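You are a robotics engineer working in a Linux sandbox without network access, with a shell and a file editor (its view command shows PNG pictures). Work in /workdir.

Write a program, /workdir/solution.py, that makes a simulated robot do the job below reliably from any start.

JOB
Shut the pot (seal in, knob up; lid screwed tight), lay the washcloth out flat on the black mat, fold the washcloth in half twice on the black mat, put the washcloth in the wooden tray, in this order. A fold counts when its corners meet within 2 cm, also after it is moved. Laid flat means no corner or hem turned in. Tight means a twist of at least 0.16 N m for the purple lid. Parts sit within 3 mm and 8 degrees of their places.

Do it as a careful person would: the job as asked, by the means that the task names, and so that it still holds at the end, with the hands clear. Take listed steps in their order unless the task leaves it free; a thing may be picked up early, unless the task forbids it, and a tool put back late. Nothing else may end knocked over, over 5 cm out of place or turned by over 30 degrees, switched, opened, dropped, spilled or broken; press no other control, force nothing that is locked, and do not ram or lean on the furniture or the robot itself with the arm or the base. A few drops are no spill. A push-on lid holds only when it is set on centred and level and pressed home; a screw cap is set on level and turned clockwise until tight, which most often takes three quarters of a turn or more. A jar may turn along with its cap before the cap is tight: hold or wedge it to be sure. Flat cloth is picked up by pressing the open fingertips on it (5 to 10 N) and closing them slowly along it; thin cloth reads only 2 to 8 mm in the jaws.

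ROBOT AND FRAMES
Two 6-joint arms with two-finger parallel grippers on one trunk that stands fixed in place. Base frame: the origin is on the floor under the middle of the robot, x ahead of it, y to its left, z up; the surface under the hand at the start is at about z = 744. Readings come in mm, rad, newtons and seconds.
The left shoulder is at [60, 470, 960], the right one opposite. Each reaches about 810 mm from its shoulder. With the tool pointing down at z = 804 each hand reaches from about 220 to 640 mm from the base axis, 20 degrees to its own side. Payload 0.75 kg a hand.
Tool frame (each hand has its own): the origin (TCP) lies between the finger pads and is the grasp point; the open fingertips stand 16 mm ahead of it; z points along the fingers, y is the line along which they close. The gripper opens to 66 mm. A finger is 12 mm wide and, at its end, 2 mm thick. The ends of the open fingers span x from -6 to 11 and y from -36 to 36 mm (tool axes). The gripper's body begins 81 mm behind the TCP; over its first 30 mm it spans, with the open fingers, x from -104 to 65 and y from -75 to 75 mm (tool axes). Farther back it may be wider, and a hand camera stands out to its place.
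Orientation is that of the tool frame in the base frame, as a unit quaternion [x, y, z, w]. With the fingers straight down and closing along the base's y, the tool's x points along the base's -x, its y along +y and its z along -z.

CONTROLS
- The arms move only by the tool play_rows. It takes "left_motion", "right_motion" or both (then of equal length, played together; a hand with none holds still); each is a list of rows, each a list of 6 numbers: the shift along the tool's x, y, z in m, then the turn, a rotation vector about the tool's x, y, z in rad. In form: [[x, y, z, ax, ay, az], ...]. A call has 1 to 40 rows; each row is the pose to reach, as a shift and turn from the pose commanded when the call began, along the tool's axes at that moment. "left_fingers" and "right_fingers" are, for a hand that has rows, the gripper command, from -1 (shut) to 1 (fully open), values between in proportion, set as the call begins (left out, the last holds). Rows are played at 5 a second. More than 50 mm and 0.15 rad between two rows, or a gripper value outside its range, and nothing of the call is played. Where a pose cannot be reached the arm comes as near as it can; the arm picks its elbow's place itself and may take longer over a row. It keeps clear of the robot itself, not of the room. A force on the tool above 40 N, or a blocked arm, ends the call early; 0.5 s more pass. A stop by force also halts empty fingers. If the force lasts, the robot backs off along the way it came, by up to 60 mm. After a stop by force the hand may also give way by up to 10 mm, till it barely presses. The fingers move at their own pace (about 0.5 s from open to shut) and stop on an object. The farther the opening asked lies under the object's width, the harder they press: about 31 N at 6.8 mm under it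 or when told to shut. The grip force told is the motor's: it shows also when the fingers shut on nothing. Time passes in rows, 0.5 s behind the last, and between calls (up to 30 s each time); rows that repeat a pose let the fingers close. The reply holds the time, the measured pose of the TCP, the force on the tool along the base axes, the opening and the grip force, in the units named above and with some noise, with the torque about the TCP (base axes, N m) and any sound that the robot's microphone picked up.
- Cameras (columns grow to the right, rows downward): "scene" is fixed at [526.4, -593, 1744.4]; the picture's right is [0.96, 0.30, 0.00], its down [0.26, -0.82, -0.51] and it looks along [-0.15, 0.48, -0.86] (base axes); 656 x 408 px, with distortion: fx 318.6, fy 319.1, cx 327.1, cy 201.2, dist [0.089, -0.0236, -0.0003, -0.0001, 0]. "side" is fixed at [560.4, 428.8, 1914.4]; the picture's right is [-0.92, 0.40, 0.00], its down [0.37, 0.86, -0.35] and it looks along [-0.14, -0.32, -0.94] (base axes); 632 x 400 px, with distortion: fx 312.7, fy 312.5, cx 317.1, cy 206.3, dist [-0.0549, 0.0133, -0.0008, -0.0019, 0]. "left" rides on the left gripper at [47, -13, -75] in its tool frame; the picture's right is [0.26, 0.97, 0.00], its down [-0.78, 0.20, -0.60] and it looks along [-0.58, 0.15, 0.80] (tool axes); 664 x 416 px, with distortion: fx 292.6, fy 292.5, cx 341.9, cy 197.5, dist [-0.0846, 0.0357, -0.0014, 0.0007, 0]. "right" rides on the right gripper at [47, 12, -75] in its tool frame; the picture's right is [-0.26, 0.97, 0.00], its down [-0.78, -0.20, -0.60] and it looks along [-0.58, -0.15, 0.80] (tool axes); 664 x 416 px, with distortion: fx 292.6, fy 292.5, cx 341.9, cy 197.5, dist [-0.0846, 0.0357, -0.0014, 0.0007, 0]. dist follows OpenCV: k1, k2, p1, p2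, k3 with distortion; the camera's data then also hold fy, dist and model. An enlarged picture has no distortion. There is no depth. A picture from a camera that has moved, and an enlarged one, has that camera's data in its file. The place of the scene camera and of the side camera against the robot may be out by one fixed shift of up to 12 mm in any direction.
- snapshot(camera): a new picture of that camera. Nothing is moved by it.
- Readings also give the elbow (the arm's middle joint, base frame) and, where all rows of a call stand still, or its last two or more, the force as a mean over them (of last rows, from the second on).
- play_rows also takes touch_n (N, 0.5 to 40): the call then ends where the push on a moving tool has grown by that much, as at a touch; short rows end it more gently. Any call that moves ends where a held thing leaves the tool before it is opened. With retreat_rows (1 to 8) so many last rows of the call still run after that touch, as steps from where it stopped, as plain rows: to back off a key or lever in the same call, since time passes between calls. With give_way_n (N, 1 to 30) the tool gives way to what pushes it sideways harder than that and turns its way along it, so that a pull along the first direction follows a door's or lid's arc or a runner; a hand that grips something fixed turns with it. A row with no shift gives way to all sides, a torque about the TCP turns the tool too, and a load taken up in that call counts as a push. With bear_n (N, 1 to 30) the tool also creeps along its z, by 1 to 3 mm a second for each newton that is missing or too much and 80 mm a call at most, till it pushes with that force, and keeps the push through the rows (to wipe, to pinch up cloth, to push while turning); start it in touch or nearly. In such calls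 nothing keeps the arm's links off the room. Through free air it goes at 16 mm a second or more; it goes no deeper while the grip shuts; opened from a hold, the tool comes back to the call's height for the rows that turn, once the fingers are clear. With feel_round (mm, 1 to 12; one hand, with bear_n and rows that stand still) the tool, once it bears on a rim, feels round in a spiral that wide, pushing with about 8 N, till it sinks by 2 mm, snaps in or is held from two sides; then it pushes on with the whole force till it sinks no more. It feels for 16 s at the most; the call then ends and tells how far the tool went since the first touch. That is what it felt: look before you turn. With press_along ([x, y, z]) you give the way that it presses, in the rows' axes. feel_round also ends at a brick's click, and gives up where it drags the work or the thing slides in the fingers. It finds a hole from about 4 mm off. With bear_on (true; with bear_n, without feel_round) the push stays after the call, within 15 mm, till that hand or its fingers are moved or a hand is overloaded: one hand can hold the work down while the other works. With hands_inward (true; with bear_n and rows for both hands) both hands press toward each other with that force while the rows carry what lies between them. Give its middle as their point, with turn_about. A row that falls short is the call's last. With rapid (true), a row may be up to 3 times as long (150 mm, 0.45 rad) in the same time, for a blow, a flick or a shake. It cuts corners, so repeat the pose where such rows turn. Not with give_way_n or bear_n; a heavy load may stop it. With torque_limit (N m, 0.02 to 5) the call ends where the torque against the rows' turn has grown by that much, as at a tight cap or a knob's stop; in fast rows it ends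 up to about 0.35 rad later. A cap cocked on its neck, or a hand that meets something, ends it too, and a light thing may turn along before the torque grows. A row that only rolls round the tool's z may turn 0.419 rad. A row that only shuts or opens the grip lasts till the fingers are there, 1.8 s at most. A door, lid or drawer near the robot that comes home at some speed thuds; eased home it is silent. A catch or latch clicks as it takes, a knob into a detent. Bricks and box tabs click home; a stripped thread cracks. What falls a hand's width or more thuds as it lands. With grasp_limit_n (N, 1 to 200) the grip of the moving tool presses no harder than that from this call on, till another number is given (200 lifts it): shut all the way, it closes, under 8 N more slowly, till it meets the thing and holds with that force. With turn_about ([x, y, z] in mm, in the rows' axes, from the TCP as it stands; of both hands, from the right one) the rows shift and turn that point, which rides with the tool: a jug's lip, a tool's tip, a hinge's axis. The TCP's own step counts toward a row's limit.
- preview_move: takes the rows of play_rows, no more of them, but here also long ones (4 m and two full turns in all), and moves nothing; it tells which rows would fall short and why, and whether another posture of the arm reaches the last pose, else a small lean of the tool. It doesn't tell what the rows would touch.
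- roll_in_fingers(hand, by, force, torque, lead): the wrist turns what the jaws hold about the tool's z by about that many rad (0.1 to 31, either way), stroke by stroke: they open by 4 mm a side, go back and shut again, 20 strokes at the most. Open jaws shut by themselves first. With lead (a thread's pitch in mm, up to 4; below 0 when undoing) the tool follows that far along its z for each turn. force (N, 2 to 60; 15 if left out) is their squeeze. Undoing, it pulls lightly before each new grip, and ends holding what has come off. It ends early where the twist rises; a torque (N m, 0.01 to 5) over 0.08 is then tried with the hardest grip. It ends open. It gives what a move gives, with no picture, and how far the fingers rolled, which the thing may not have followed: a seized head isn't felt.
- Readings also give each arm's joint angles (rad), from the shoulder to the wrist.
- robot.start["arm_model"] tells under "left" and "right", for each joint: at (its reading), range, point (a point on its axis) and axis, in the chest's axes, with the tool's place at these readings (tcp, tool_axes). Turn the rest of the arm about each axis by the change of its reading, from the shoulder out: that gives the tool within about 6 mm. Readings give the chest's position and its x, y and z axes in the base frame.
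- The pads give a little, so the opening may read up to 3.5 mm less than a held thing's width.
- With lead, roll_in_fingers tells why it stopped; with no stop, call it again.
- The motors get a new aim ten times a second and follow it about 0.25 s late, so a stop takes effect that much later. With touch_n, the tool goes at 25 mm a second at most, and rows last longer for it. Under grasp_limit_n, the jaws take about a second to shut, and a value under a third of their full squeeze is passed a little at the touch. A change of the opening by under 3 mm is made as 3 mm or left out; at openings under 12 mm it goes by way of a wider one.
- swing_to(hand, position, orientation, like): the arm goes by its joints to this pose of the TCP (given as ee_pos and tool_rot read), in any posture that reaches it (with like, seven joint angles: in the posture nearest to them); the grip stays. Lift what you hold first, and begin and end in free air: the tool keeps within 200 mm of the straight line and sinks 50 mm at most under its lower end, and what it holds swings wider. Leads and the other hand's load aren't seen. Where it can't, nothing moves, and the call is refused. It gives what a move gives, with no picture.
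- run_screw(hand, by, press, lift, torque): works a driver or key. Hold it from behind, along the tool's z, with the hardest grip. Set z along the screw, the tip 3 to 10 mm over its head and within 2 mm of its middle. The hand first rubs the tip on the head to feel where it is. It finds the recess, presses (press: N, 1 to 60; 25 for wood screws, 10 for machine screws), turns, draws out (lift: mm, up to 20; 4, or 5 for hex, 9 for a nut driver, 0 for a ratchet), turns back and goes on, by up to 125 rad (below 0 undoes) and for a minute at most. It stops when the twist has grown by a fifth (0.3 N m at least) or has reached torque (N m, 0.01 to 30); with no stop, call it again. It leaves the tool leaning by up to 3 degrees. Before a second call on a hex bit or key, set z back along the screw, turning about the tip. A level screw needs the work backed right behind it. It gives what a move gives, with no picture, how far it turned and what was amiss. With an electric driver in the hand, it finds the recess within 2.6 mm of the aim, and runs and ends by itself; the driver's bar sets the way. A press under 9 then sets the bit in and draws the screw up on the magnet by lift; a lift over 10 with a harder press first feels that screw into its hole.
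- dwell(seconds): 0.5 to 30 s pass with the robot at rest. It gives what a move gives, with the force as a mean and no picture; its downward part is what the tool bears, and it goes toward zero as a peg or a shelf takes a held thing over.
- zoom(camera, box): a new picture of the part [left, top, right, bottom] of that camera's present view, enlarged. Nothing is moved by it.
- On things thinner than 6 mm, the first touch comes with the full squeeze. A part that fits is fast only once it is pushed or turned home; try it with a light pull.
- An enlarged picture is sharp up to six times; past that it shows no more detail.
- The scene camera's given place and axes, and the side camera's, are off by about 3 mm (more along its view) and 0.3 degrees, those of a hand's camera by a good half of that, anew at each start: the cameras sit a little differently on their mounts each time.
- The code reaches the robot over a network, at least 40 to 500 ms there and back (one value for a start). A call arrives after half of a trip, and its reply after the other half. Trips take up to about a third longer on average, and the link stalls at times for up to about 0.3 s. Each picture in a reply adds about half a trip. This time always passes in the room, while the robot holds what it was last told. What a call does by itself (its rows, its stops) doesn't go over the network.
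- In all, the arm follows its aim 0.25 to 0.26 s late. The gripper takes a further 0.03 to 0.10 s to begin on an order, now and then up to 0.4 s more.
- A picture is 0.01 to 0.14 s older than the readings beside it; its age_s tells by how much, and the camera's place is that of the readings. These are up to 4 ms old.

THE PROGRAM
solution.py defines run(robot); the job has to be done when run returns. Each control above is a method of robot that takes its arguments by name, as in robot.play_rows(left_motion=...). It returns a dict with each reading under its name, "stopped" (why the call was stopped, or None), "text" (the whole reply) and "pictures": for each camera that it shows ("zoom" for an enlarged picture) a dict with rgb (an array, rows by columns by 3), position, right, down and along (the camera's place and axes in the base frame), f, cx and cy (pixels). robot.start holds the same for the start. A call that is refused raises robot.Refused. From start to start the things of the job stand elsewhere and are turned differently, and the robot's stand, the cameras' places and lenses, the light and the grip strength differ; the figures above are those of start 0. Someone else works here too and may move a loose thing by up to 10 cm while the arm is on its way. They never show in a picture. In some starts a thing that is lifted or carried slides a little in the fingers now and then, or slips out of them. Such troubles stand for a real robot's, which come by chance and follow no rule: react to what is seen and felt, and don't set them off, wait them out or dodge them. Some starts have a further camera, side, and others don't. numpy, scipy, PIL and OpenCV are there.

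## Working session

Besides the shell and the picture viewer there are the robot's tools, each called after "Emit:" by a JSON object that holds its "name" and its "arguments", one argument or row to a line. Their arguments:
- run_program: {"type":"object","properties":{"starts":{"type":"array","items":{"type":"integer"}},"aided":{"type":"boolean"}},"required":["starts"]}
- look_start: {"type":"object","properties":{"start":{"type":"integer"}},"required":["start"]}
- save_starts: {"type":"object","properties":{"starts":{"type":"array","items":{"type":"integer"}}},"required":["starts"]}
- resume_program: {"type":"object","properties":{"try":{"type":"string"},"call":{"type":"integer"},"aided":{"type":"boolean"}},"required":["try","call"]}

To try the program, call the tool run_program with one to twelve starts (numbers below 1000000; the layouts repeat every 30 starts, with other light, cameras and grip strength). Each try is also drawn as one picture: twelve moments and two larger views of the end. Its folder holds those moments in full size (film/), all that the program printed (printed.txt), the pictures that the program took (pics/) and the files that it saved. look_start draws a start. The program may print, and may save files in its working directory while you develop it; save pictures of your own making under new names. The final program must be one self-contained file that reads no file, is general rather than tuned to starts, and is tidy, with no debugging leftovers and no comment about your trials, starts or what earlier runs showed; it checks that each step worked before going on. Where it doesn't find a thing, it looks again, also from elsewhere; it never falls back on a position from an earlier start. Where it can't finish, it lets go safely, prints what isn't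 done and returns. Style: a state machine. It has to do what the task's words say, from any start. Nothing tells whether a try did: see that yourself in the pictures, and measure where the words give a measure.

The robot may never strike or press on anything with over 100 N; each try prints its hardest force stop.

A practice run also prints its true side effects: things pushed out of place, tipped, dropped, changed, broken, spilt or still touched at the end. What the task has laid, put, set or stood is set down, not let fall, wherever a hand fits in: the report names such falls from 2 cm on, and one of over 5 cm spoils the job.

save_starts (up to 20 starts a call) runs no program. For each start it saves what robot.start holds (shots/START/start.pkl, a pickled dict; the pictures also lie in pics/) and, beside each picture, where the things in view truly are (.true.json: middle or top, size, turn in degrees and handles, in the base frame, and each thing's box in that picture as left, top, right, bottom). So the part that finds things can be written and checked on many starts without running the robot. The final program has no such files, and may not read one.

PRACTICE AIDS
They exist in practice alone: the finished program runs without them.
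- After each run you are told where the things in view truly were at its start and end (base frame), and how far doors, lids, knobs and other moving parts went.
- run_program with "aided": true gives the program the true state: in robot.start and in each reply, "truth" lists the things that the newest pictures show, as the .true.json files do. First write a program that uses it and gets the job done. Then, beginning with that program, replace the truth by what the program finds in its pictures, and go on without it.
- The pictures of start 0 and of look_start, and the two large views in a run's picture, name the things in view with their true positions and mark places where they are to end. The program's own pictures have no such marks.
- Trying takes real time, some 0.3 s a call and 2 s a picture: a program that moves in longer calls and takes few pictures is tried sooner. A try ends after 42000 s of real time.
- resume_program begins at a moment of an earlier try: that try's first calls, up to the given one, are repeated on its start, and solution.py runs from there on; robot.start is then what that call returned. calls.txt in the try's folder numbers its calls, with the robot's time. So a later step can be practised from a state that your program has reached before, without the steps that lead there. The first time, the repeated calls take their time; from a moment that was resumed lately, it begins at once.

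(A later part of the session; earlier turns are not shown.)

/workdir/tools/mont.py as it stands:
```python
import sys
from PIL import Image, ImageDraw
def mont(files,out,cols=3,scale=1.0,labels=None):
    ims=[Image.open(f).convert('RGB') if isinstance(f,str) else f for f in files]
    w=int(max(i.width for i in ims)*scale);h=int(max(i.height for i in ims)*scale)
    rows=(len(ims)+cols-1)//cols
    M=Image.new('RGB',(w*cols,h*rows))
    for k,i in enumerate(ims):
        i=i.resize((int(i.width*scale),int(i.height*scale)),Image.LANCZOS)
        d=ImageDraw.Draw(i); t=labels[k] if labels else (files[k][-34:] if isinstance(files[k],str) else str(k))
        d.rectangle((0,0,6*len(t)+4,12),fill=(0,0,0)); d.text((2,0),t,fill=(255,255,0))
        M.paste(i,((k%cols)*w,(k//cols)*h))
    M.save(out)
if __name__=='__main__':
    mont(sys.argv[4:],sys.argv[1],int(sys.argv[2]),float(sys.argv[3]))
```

View /workdir/viz/a.png

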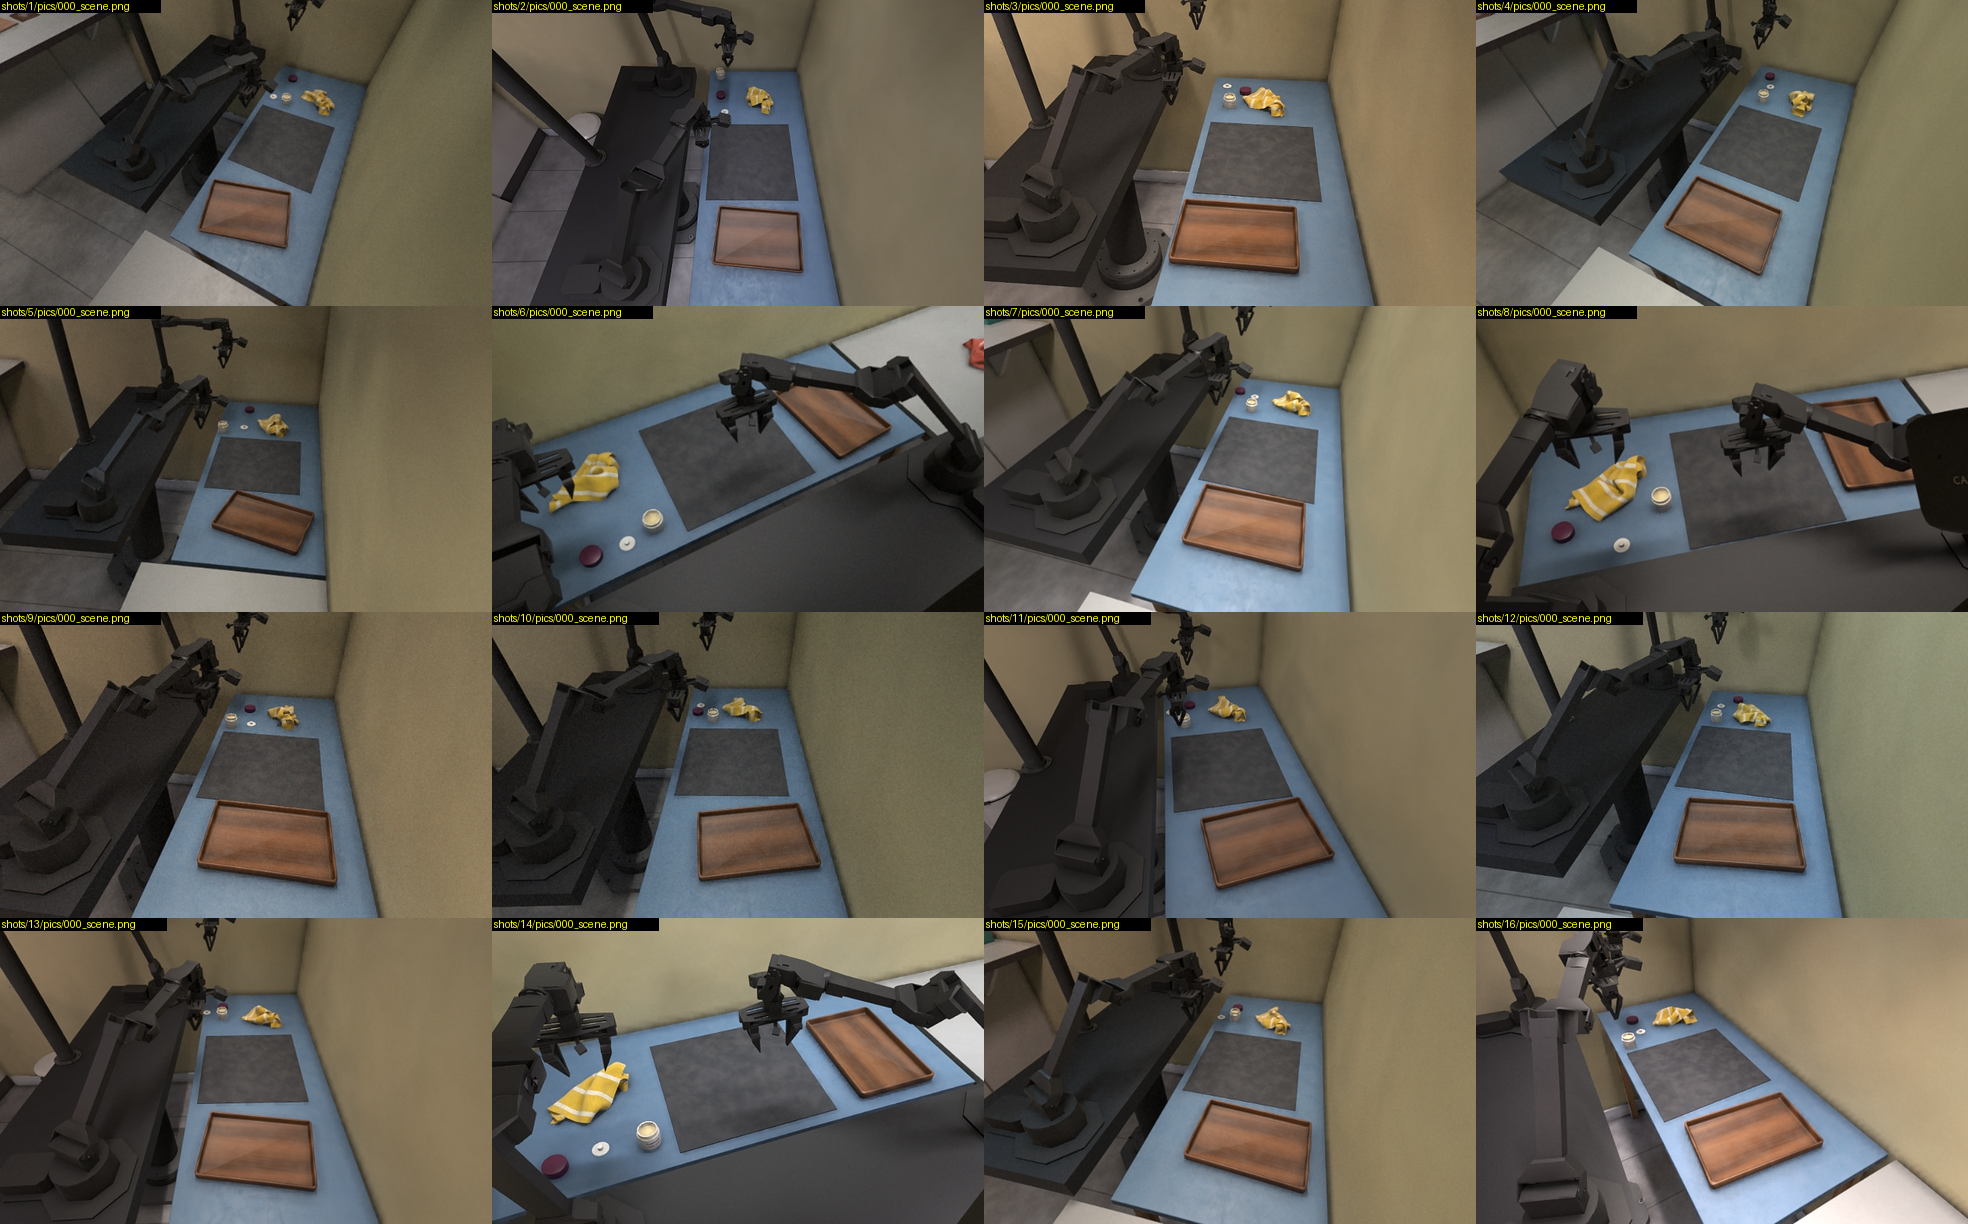

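View /workdir/viz/b.png

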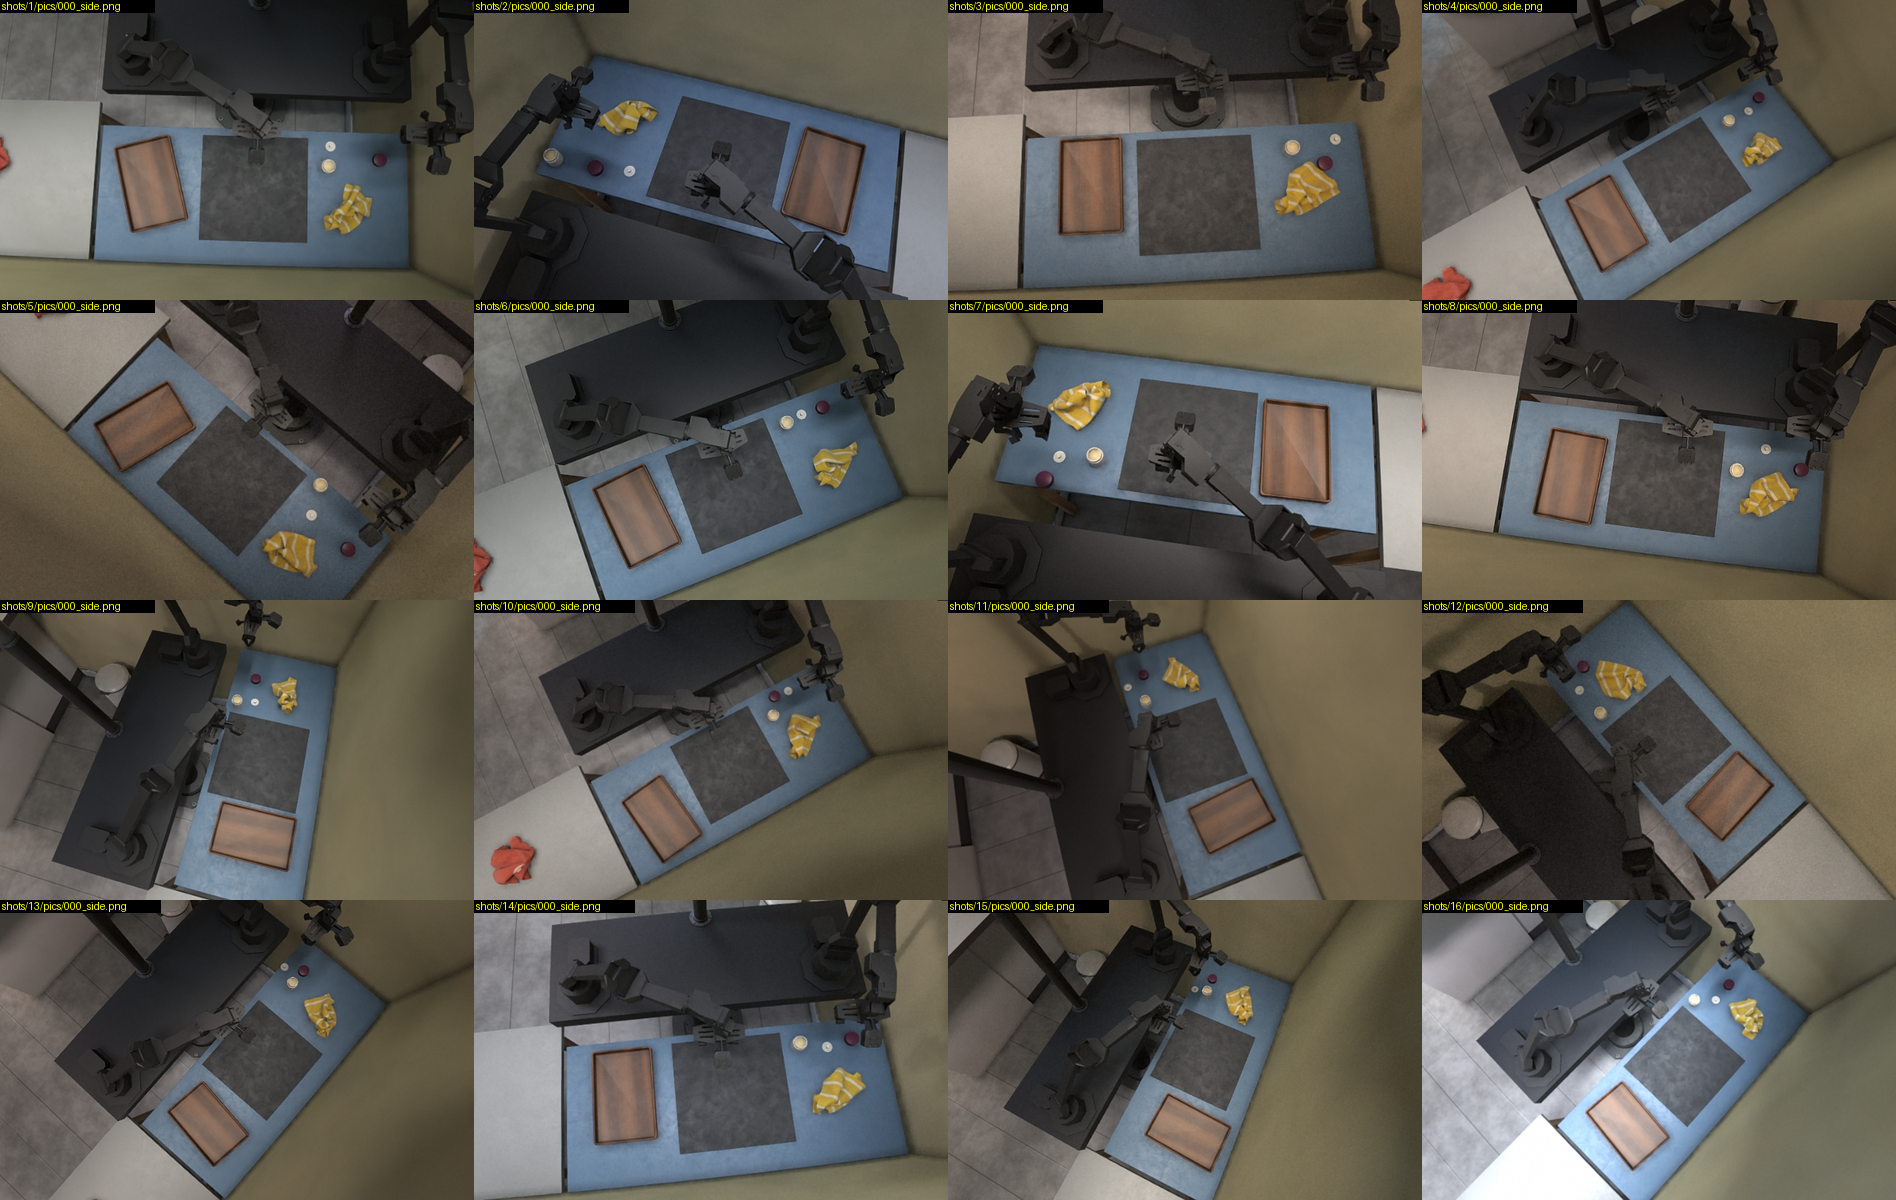

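View /workdir/viz/c.png

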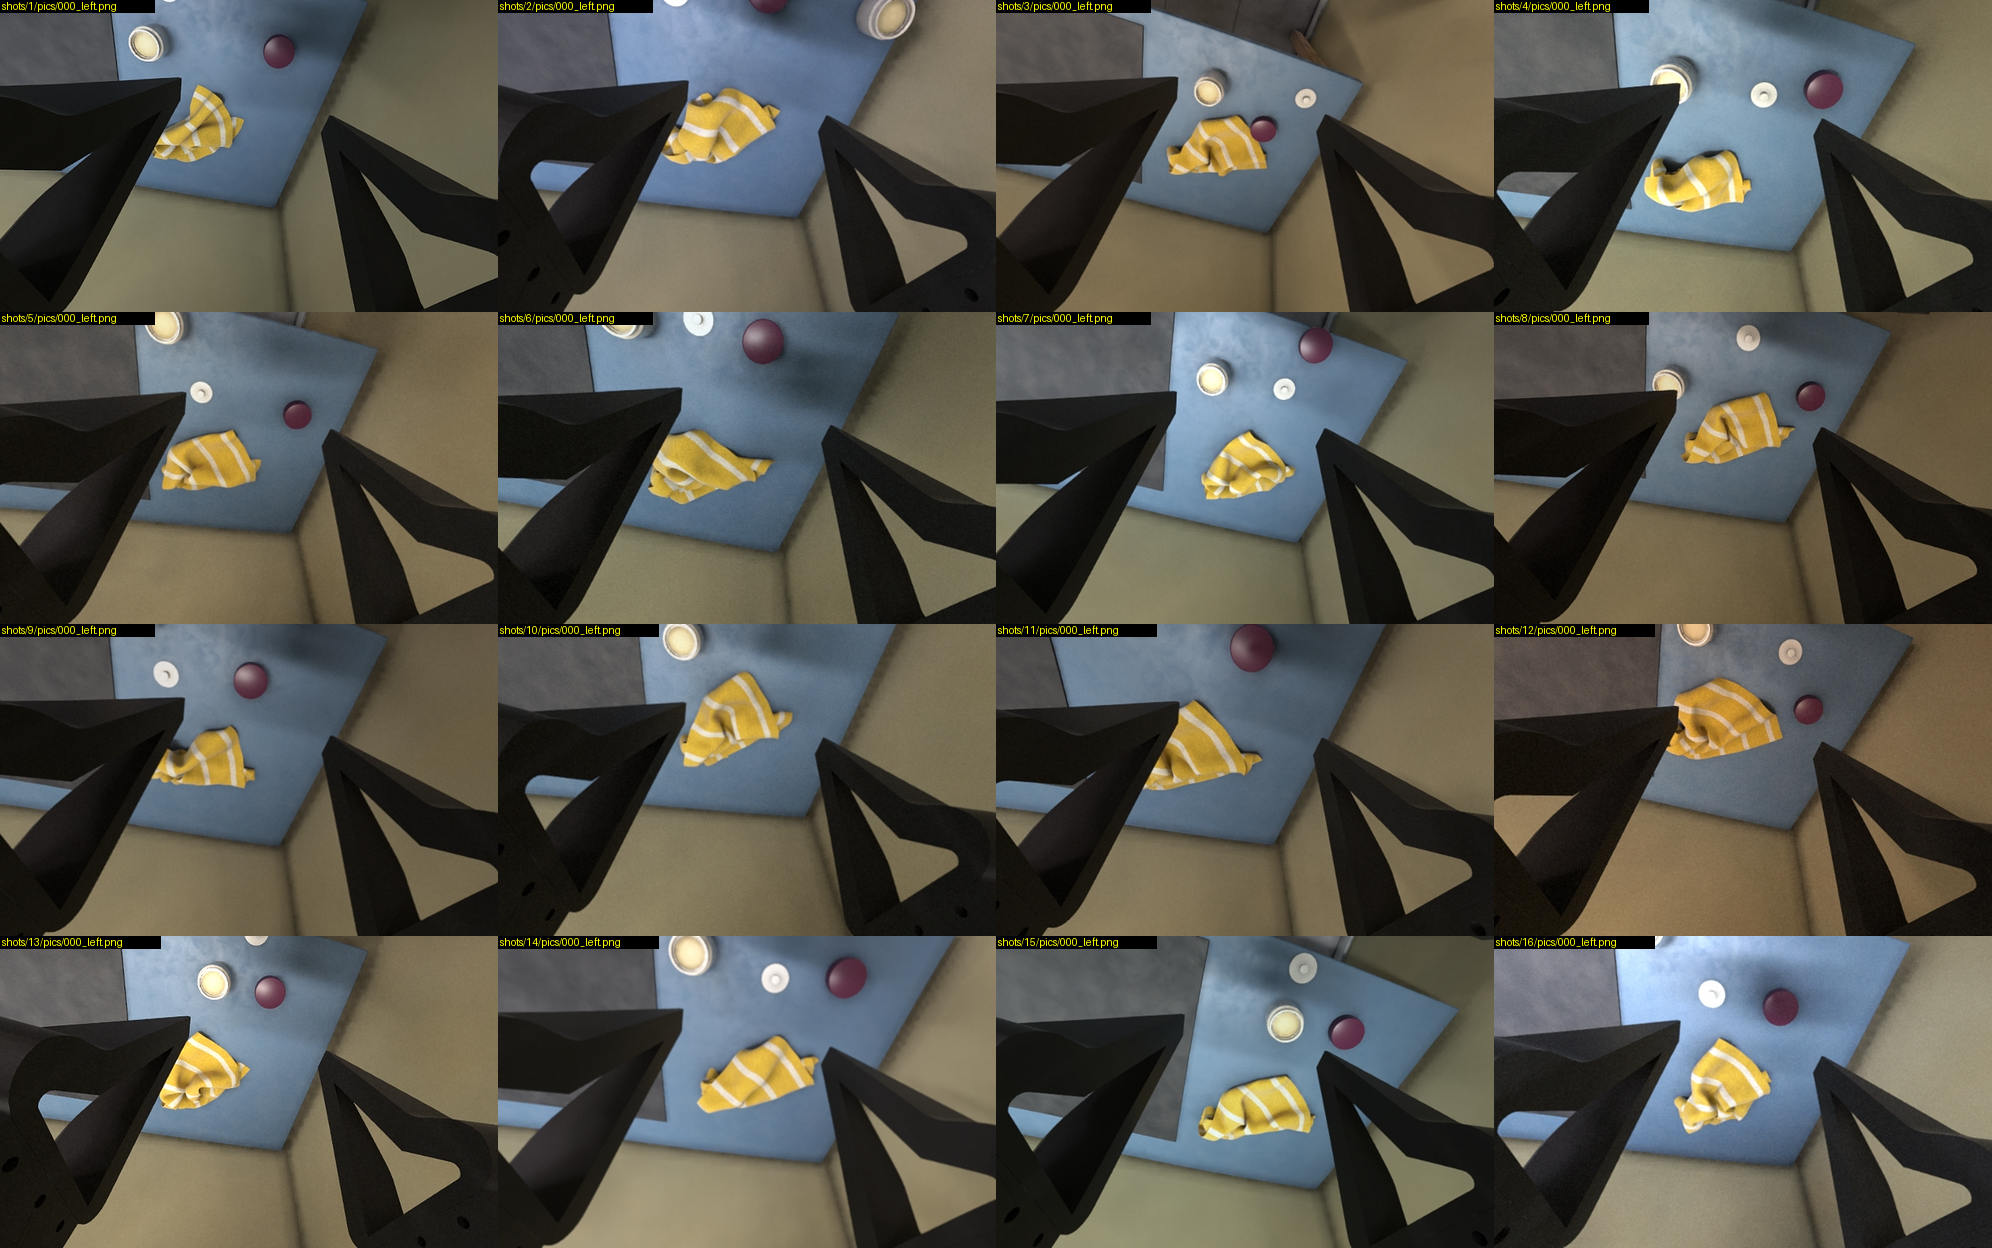

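```bash
cd /workdir; cat > solution.py <<'E'
import numpy as np, time, cv2
from scipy.spatial.transform import Rotation as Rot
def show(r):
    print({k:v for k,v in r.items() if k not in('pictures','text','truth','arm_model')})
    print(r['text']); print('pics',list(r.get('pictures',{})))
def proj(p,X):
    d=np.array(X)-p['position']; x=d@p['right']/(d@p['along']); y=d@p['down']/(d@p['along'])
    return p['cx']+p['f']*x,p['cy']+p['f']*y
def run(robot):
    s=robot.start
    print(dir(robot)); print(s.keys())
    print(s.get('truth'))
    T={t['name']:t for t in s['truth']} if isinstance(s['truth'],list) else {t['name']:t for t in s['truth']['things']}
    for n in ['body butter pot','white seal','purple lid','washcloth']:
        u,v=proj(s['pictures']['left'],T[n]['centre'])
        w=55 if n!='washcloth' else 110
        t=time.time()
        r=robot.zoom(camera='left',box=[int(u-w),int(v-w*.63),int(u+w),int(v+w*.63)])
        print('zoom time',time.time()-t)
        p=r['pictures']['zoom']; print({k:(v if k!='rgb' else v.shape) for k,v in p.items()})
    show(r)
    t=time.time()
    r=robot.play_rows(left_motion=[[0,0,0.01*i,0,0,0] for i in range(1,6)])
    print('move time',time.time()-t); show(r)
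    t=time.time()
    r=robot.play_rows(left_motion=[[0,0,0.0,0,0,0] for i in range(1,21)])
    print('move time',time.time()-t); show(r)
    t=time.time()
    r=robot.dwell(seconds=2)
    print('dwell time',time.time()-t); show(r)
    t=time.time()
    r=robot.preview_move(left_motion=[[-0.5,0,0.0,0,0,0],[-0.6,0,0.0,0,0,0]])
    print('preview time',time.time()-t); show(r)
    t=time.time()
    r=robot.snapshot(camera='scene')
    print('snap time',time.time()-t); show(r)
    t=time.time()
    r=robot.zoom(camera='scene',box=[250,50,470,400])
    p=r['pictures']['zoom']; print({k:(v if k!='rgb' else v.shape) for k,v in p.items()})
    r=robot.zoom(camera='left',box=[0,0,664,416])
    p=r['pictures']['zoom']; print({k:(v if k!='rgb' else v.shape) for k,v in p.items()})
    r=robot.zoom(camera='left',box=[200,50,500,350])
    p=r['pictures']['zoom']; print({k:(v if k!='rgb' else v.shape) for k,v in p.items()})
E
```

```text
(no output)
```

Emit:
{"name": "run_program", "arguments": {
  "starts": [0],
  "aided": true
}}

```text
start 0: the program ran to its end; ended at 13 s after 12 calls; force stops 0; side effects: none; picture: runs/003_start0/film.png
truly, at the start (base frame, mm): body butter pot middle [329.0, 371.0, 766.0], turned -95.0 degrees; white seal middle [410.0, 619.0, 746.0], turned 43.0 degrees; purple lid middle [315.0, 464.0, 750.0], turned -130.0 degrees; washcloth middle [557.0, 480.0, 757.0], its own corners [[566.0, 472.0, 741.0], [602.0, 387.0, 741.0], [498.0, 544.0, 741.0], [534.0, 624.0, 746.0]], 30% lying open; black mat top [490.0, 50.0, 744.0], turned -90.0 degrees; cloth tray top [495.0, -363.0, 746.0], turned -90.0 degrees
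truly, at the end (base frame, mm): body butter pot middle [329.0, 371.0, 766.0], turned -95.0 degrees; white seal middle [410.0, 619.0, 746.0], turned 43.0 degrees; purple lid middle [315.0, 464.0, 750.0], turned -130.0 degrees; washcloth middle [557.0, 480.0, 757.0], its own corners [[566.0, 472.0, 741.0], [602.0, 387.0, 741.0], [498.0, 544.0, 741.0], [534.0, 624.0, 746.0]], 30% lying open; black mat top [490.0, 50.0, 744.0], turned -90.0 degrees; cloth tray top [495.0, -363.0, 746.0], turned -90.0 degrees
 0.0, 2.009, -0.002, 1.353, 0.518], 'left_elbow': [56.0, 472.0, 1265.9], 'right_ee_pos': [287.1, 16.2, 966.0], 'right_tool_rot': [-0.002, 1.0, -0.008, -0.004], 'right_force': [1.0, 0.2, 0.3], 'right_mean force': [0.36, 0.74, 0.24], 'right_moment': [-0.02, 0.06, 0.02], 'right_opening': 65.9, 'right_gripper_force': 0.1, 'right_joint angles': [1.134, 0.709, 0.0, 0.806, 0.0, 1.644, 1.129], 'right_elbow': [161.8, -252.0, 1149.1], 'chest position': [0.1, -0.0, 960.1], 'chest axes': [[1.0, 0.0, 0.0], [0.0, 1.0, 0.0], [0.0, 0.0, 1.0]]}
time: 10.7
left_ee_pos: [308.0, 327.9, 998.7]
left_tool_rot: [0.002, 1.0, 0.003, -0.003]
left_force: [0.0, 0.4, 1.6]
left_mean force: [-0.34, 0.27, 1.6]
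left_moment: [0.06, 0.08, 0.0]
left_opening: 65.9
left_gripper_force: 0.1
left_joint angles: [0.522, -0.211, 0.0, 2.009, -0.002, 1.353, 0.518]
left_elbow: [56.0, 472.0, 1265.9]
right_ee_pos: [287.1, 16.2, 966.0]
right_tool_rot: [-0.002, 1.0, -0.008, -0.004]
right_force: [1.0, 0.2, 0.3]
right_mean force: [0.36, 0.74, 0.24]
right_moment: [-0.02, 0.06, 0.02]
right_opening: 65.9
right_gripper_force: 0.1
right_joint angles: [1.134, 0.709, 0.0, 0.806, 0.0, 1.644, 1.129]
right_elbow: [161.8, -252.0, 1149.1]
chest position: [0.1, -0.0, 960.1]
chest axes: [[1.0, 0.0, 0.0], [0.0, 1.0, 0.0], [0.0, 0.0, 1.0]]
pics []
preview time 0.29448366165161133
{'stopped': None, 'left hand would fall short': 'row 1, 2 (row 1: the arm is stretched; short by 211.0 mm and 0.0 rad; no clear posture reaches the last pose from here)'}
left hand would fall short: row 1, 2 (row 1: the arm is stretched; short by 211.0 mm and 0.0 rad; no clear posture reaches the last pose from here)
pics []
snap time 0.6960835456848145
{'stopped': None, 'taken': ''}
taken
pics ['scene']
{'position': array([ 526.4, -593. , 1744.4]), 'right': array([0.9552, 0.2958, 0.    ]), 'down': array([ 0.255 , -0.8235, -0.5068]), 'along': array([-0.1499,  0.4841, -0.8621]), 'f': 384.6, 'cx': 289.4, 'cy': 178.8, 'age_s': 0.027, 'rgb': (412, 656, 3)}
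{'position': array([ 261.3,  315.3, 1074.1]), 'right': array([-0.2528,  0.9675,  0.0078]), 'down': array([0.7802, 0.199 , 0.593 ]), 'along': array([ 0.5722,  0.156 , -0.8052]), 'f': 278.5, 'cx': 342.1, 'cy': 195.8, 'age_s': 0.021, 'rgb': (415, 664, 3)}
{'position': array([ 261.3,  315.3, 1074.1]), 'right': array([-0.2528,  0.9675,  0.0079]), 'down': array([0.7802, 0.199 , 0.593 ]), 'along': array([ 0.5721,  0.156 , -0.8052]), 'f': 389.5, 'cx': 320.7, 'cy': 203.2, 'age_s': 0.025, 'rgb': (415, 664, 3)}
```

```bash
cd /workdir; ls -R runs/003_start0 | head -60; cat runs/003_start0/calls.txt; head -c 6000 runs/003_start0/printed.txt; python3 tools/mont.py viz/a.png 3 1 runs/003_start0/pics/*.png
```

```text
runs/003_start0:
calls.txt
film
film.png
pics
printed.txt
solution.py

runs/003_start0/film:
00_0s.png
01_0s.png
02_8s.png
03_8s.png
04_8s.png
05_8s.png
06_11s.png
07_11s.png
08_11s.png
09_11s.png
10_13s.png
11_13s.png

runs/003_start0/pics:
000_left.json
000_left.png
000_right.json
000_right.png
000_scene.json
000_scene.png
000_side.json
000_side.png
001_zoom.json
001_zoom.png
002_zoom.json
002_zoom.png
003_zoom.json
003_zoom.png
004_zoom.json
004_zoom.png
010_scene.json
010_scene.png
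011_zoom.json
011_zoom.png
012_zoom.json
012_zoom.png
013_zoom.json
013_zoom.png
1 0.2 s zoom
2 0.5 s zoom
3 0.9 s zoom
4 1.3 s zoom
5 3.2 s play_rows
6 8.0 s play_rows
7 10.7 s dwell
8 10.9 s preview_move
9 11.2 s snapshot
10 11.6 s zoom
11 11.9 s zoom
12 12.3 s zoom
['Refused', '__class__', '__copy__', '__deepcopy__', '__delattr__', '__dict__', '__dir__', '__doc__', '__eq__', '__firstlineno__', '__format__', '__ge__', '__getattr__', '__getattribute__', '__getstate__', '__gt__', '__hash__', '__init__', '__init_subclass__', '__le__', '__lt__', '__module__', '__ne__', '__new__', '__reduce__', '__reduce_ex__', '__repr__', '__setattr__', '__sizeof__', '__static_attributes__', '__str__', '__subclasshook__', '__weakref__', '_answer', '_n', 'start']
dict_keys(['stopped', 'text', 'time', 'left_ee_pos', 'left_tool_rot', 'left_force', 'left_moment', 'left_opening', 'left_gripper_force', 'left_joint angles', 'left_elbow', 'right_ee_pos', 'right_tool_rot', 'right_force', 'right_moment', 'right_opening', 'right_gripper_force', 'right_joint angles', 'right_elbow', 'chest position', 'chest axes', 'truth', 'pictures', 'arm_model'])
[{'name': 'body butter pot', 'centre': [329.0, 371.0, 766.0], 'size': [54.0, 54.0, 52.0], 'yaw': -95.0, 'tilt': 0, 'foot_top_z': [740.0, 792.0]}, {'name': 'white seal', 'centre': [410.0, 619.0, 746.0], 'size': [41.0, 41.0, 12.0], 'yaw': 43.0, 'tilt': 0, 'foot_top_z': [740.0, 752.0]}, {'name': 'purple lid', 'centre': [315.0, 464.0, 750.0], 'size': [55.0, 55.0, 21.0], 'yaw': -130.0, 'tilt': 0, 'foot_top_z': [740.0, 761.0]}, {'name': 'washcloth', 'centre': [557.0, 480.0, 757.0], 'corners': [[445.0, 530.0, 747.0], [569.0, 384.0, 741.0], [628.0, 447.0, 749.0], [534.0, 624.0, 746.0]], 'top_z': 796.0, 'own_corners': [[566.0, 472.0, 741.0], [602.0, 387.0, 741.0], [498.0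, 544.0, 741.0], [534.0, 624.0, 746.0]], 'lies_open': 0.3}, {'name': 'black mat', 'top': [490.0, 50.0, 744.0], 'size': [430.0, 420.0], 'yaw': -90.0}, {'name': 'cloth tray', 'top': [495.0, -363.0, 746.0], 'size': [216.0, 336.0], 'yaw': -90.0}]
zoom time 0.7320430278778076
{'position': array([ 261.5,  315.1, 1122.2]), 'right': array([-0.2534,  0.9673,  0.0099]), 'down': array([0.7818, 0.1987, 0.5911]), 'along': array([ 0.5698,  0.1575, -0.8066]), 'f': 1670.6, 'cx': 161.2, 'cy': 958.9, 'age_s': 0.03, 'rgb': (415, 664, 3)}
zoom time 0.7001712322235107
{'position': array([ 261.5,  315.1, 1122.2]), 'right': array([-0.2534,  0.9673,  0.0099]), 'down': array([0.7818, 0.1987, 0.5911]), 'along': array([ 0.5698,  0.1576, -0.8065]), 'f': 1650.4, 'cx': -651.4, 'cy': 388.0, 'age_s': 0.035, 'rgb': (415, 664, 3)}
zoom time 0.7326264381408691
{'position': array([ 261.5,  315.1, 1122.2]), 'right': array([-0.2534,  0.9673,  0.0099]), 'down': array([0.7818, 0.1987, 0.5911]), 'along': array([ 0.5698,  0.1576, -0.8065]), 'f': 1640.1, 'cx': -269.6, 'cy': 915.2, 'age_s': 0.026, 'rgb': (415, 664, 3)}
zoom time 0.7791633605957031
{'position': array([ 261.5,  315.1, 1122.2]), 'right': array([-0.2534,  0.9673,  0.01  ]), 'down': array([0.7818, 0.1987, 0.5911]), 'along': array([ 0.5698,  0.1576, -0.8066]), 'f': 849.0, 'cx': 186.6, 'cy': 122.7, 'age_s': 0.041, 'rgb': (415, 664, 3)}
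{'stopped': None, '2.90 times; it has an f, cx and cy of its own': ''}
2.90 times; it has an f, cx and cy of its own
pics ['zoom']
move time 1.6149804592132568
{'stopped': None, 'time': 3.2, 'left_ee_pos': [308.5, 327.5, 1000.4], 'left_tool_rot': [0.002, 1.0, 0.003, -0.002], 'left_force': [-0.3, 0.0, 2.2], 'left_moment': [0.07, 0.12, 0.01], 'left_opening': 65.9, 'left_gripper_force': 0.0, 'left_joint angles': [0.522, -0.213, 0.0, 2.004, -0.002, 1.356, 0.518], 'left_elbow': [55.9, 472.9, 1265.9], 'right_ee_pos': [287.1, 16.2, 966.2], 'right_tool_rot': [-0.002, 1.0, -0.008, -0.004], 'right_force': [0.7, 0.4, 0.6], 'right_moment': [-0.01, 0.08, 0.01], 'right_opening': 65.9, 'right_gripper_force': 0.1, 'right_joint angles': [1.134, 0.709, 0.0, 0.806, 0.0, 1.644, 1.129], 'right_elbow': [161.8, -252.0, 1149.1], "left joints allow a turn about the tool's z of": [3.491, -2.443], 'chest position': [0.1, -0.0, 960.1], 'chest axes': [[1.0, 0.0, 0.0], [0.0, 1.0, 0.0], [0.0, 0.0, 1.0]]}
time: 3.2
left_ee_pos: [308.5, 327.5, 1000.4]
left_tool_rot: [0.002, 1.0, 0.003, -0.002]
left_force: [-0.3, 0.0, 2.2]
left_moment: [0.07, 0.12, 0.01]
left_opening: 65.9
left_gripper_force: 0.0
left_joint angles: [0.522, -0.213, 0.0, 2.004, -0.002, 1.356, 0.518]
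left_elbow: [55.9, 472.9, 1265.9]
right_ee_pos: [287.1, 16.2, 966.2]
right_tool_rot: [-0.002, 1.0, -0.008, -0.004]
right_force: [0.7, 0.4, 0.6]
right_moment: [-0.01, 0.08, 0.01]
right_opening: 65.9
right_gripper_force: 0.1
right_joint angles: [1.134, 0.709, 0.0, 0.806, 0.0, 1.644, 1.129]
right_elbow: [161.8, -252.0, 1149.1]
left joints allow a turn about the tool's z of: [3.491, -2.443]
chest position: [0.1, -0.0, 960.1]
chest axes: [[1.0, 0.0, 0.0], [0.0, 1.0, 0.0], [0.0, 0.0, 1.0]]
pics []
move time 3.7543911933898926
{'stopped': None, 'time': 8.0, 'left_ee_pos': [308.1, 327.8, 999.0], 'left_tool_rot': [0.002, 1.0, 0.003, -0.003], 'left_force': [-0.3, 0.8, 1.6], 'left_mean force': [-0.05, 0.13, 2.09], 'left_moment': [0.08, 0.16, 0.0], 'left_opening': 65.9, 'left_gripper_force': 0.2, 'left_joint angles': [0.522, -0.213, 0.0, 2.009, -0.002, 1.354, 0.518], 'left_elbow': [56.0, 472.0, 1265.9], 'right_ee_pos': [287.1, 16.2, 966.0], 'right_tool_rot': [-0.002, 1.0, -0.008, -0.004], 'right_force': [1.7, 0.9, 0.9], 'right_mean force': [0.29, 0.9, 0.48], 'right_moment': [-0.05, 0.03, 0.01], 'right_opening': 65.9, 'right_gripper_force': 0.1, 'right_joint angles': [1.134, 0.709, 0.0, 0.806, 0.0, 1.644, 1.129], 'right_elbow': [161.8, -252.0, 1149.1], "left joints allow a turn about the tool's z of": [3.491, -2.443], 'chest position': [0.1, -0.0, 960.1], 'chest axes': [[1.0, 0.0, 0.0], [0.0, 1.0, 0.0], [0.0, 0.0, 1.0]]}
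time: 8.0
left_ee_pos: [308.1, 327.8, 999.0]
left_tool_rot: [0.002, 1.0, 0.003, -0.003]
left_force: [-0.3, 0.8, 1.6]
left_mean force: [-0.05, 0.13, 2.09]
left_moment: [0.08, 0.16, 0.0]
left_opening: 65.9
left_gripper_force: 0.2
left_joint angles: [0.522, -0.213, 0.0, 2.009, -0.002, 1.354, 0.518]
left_elbow: [56.0, 472.0, 1265.9]
right_ee_pos: [287.1, 16.2, 966.0]
right_tool_rot: [-0.002, 1.0, -0.008, -0
```

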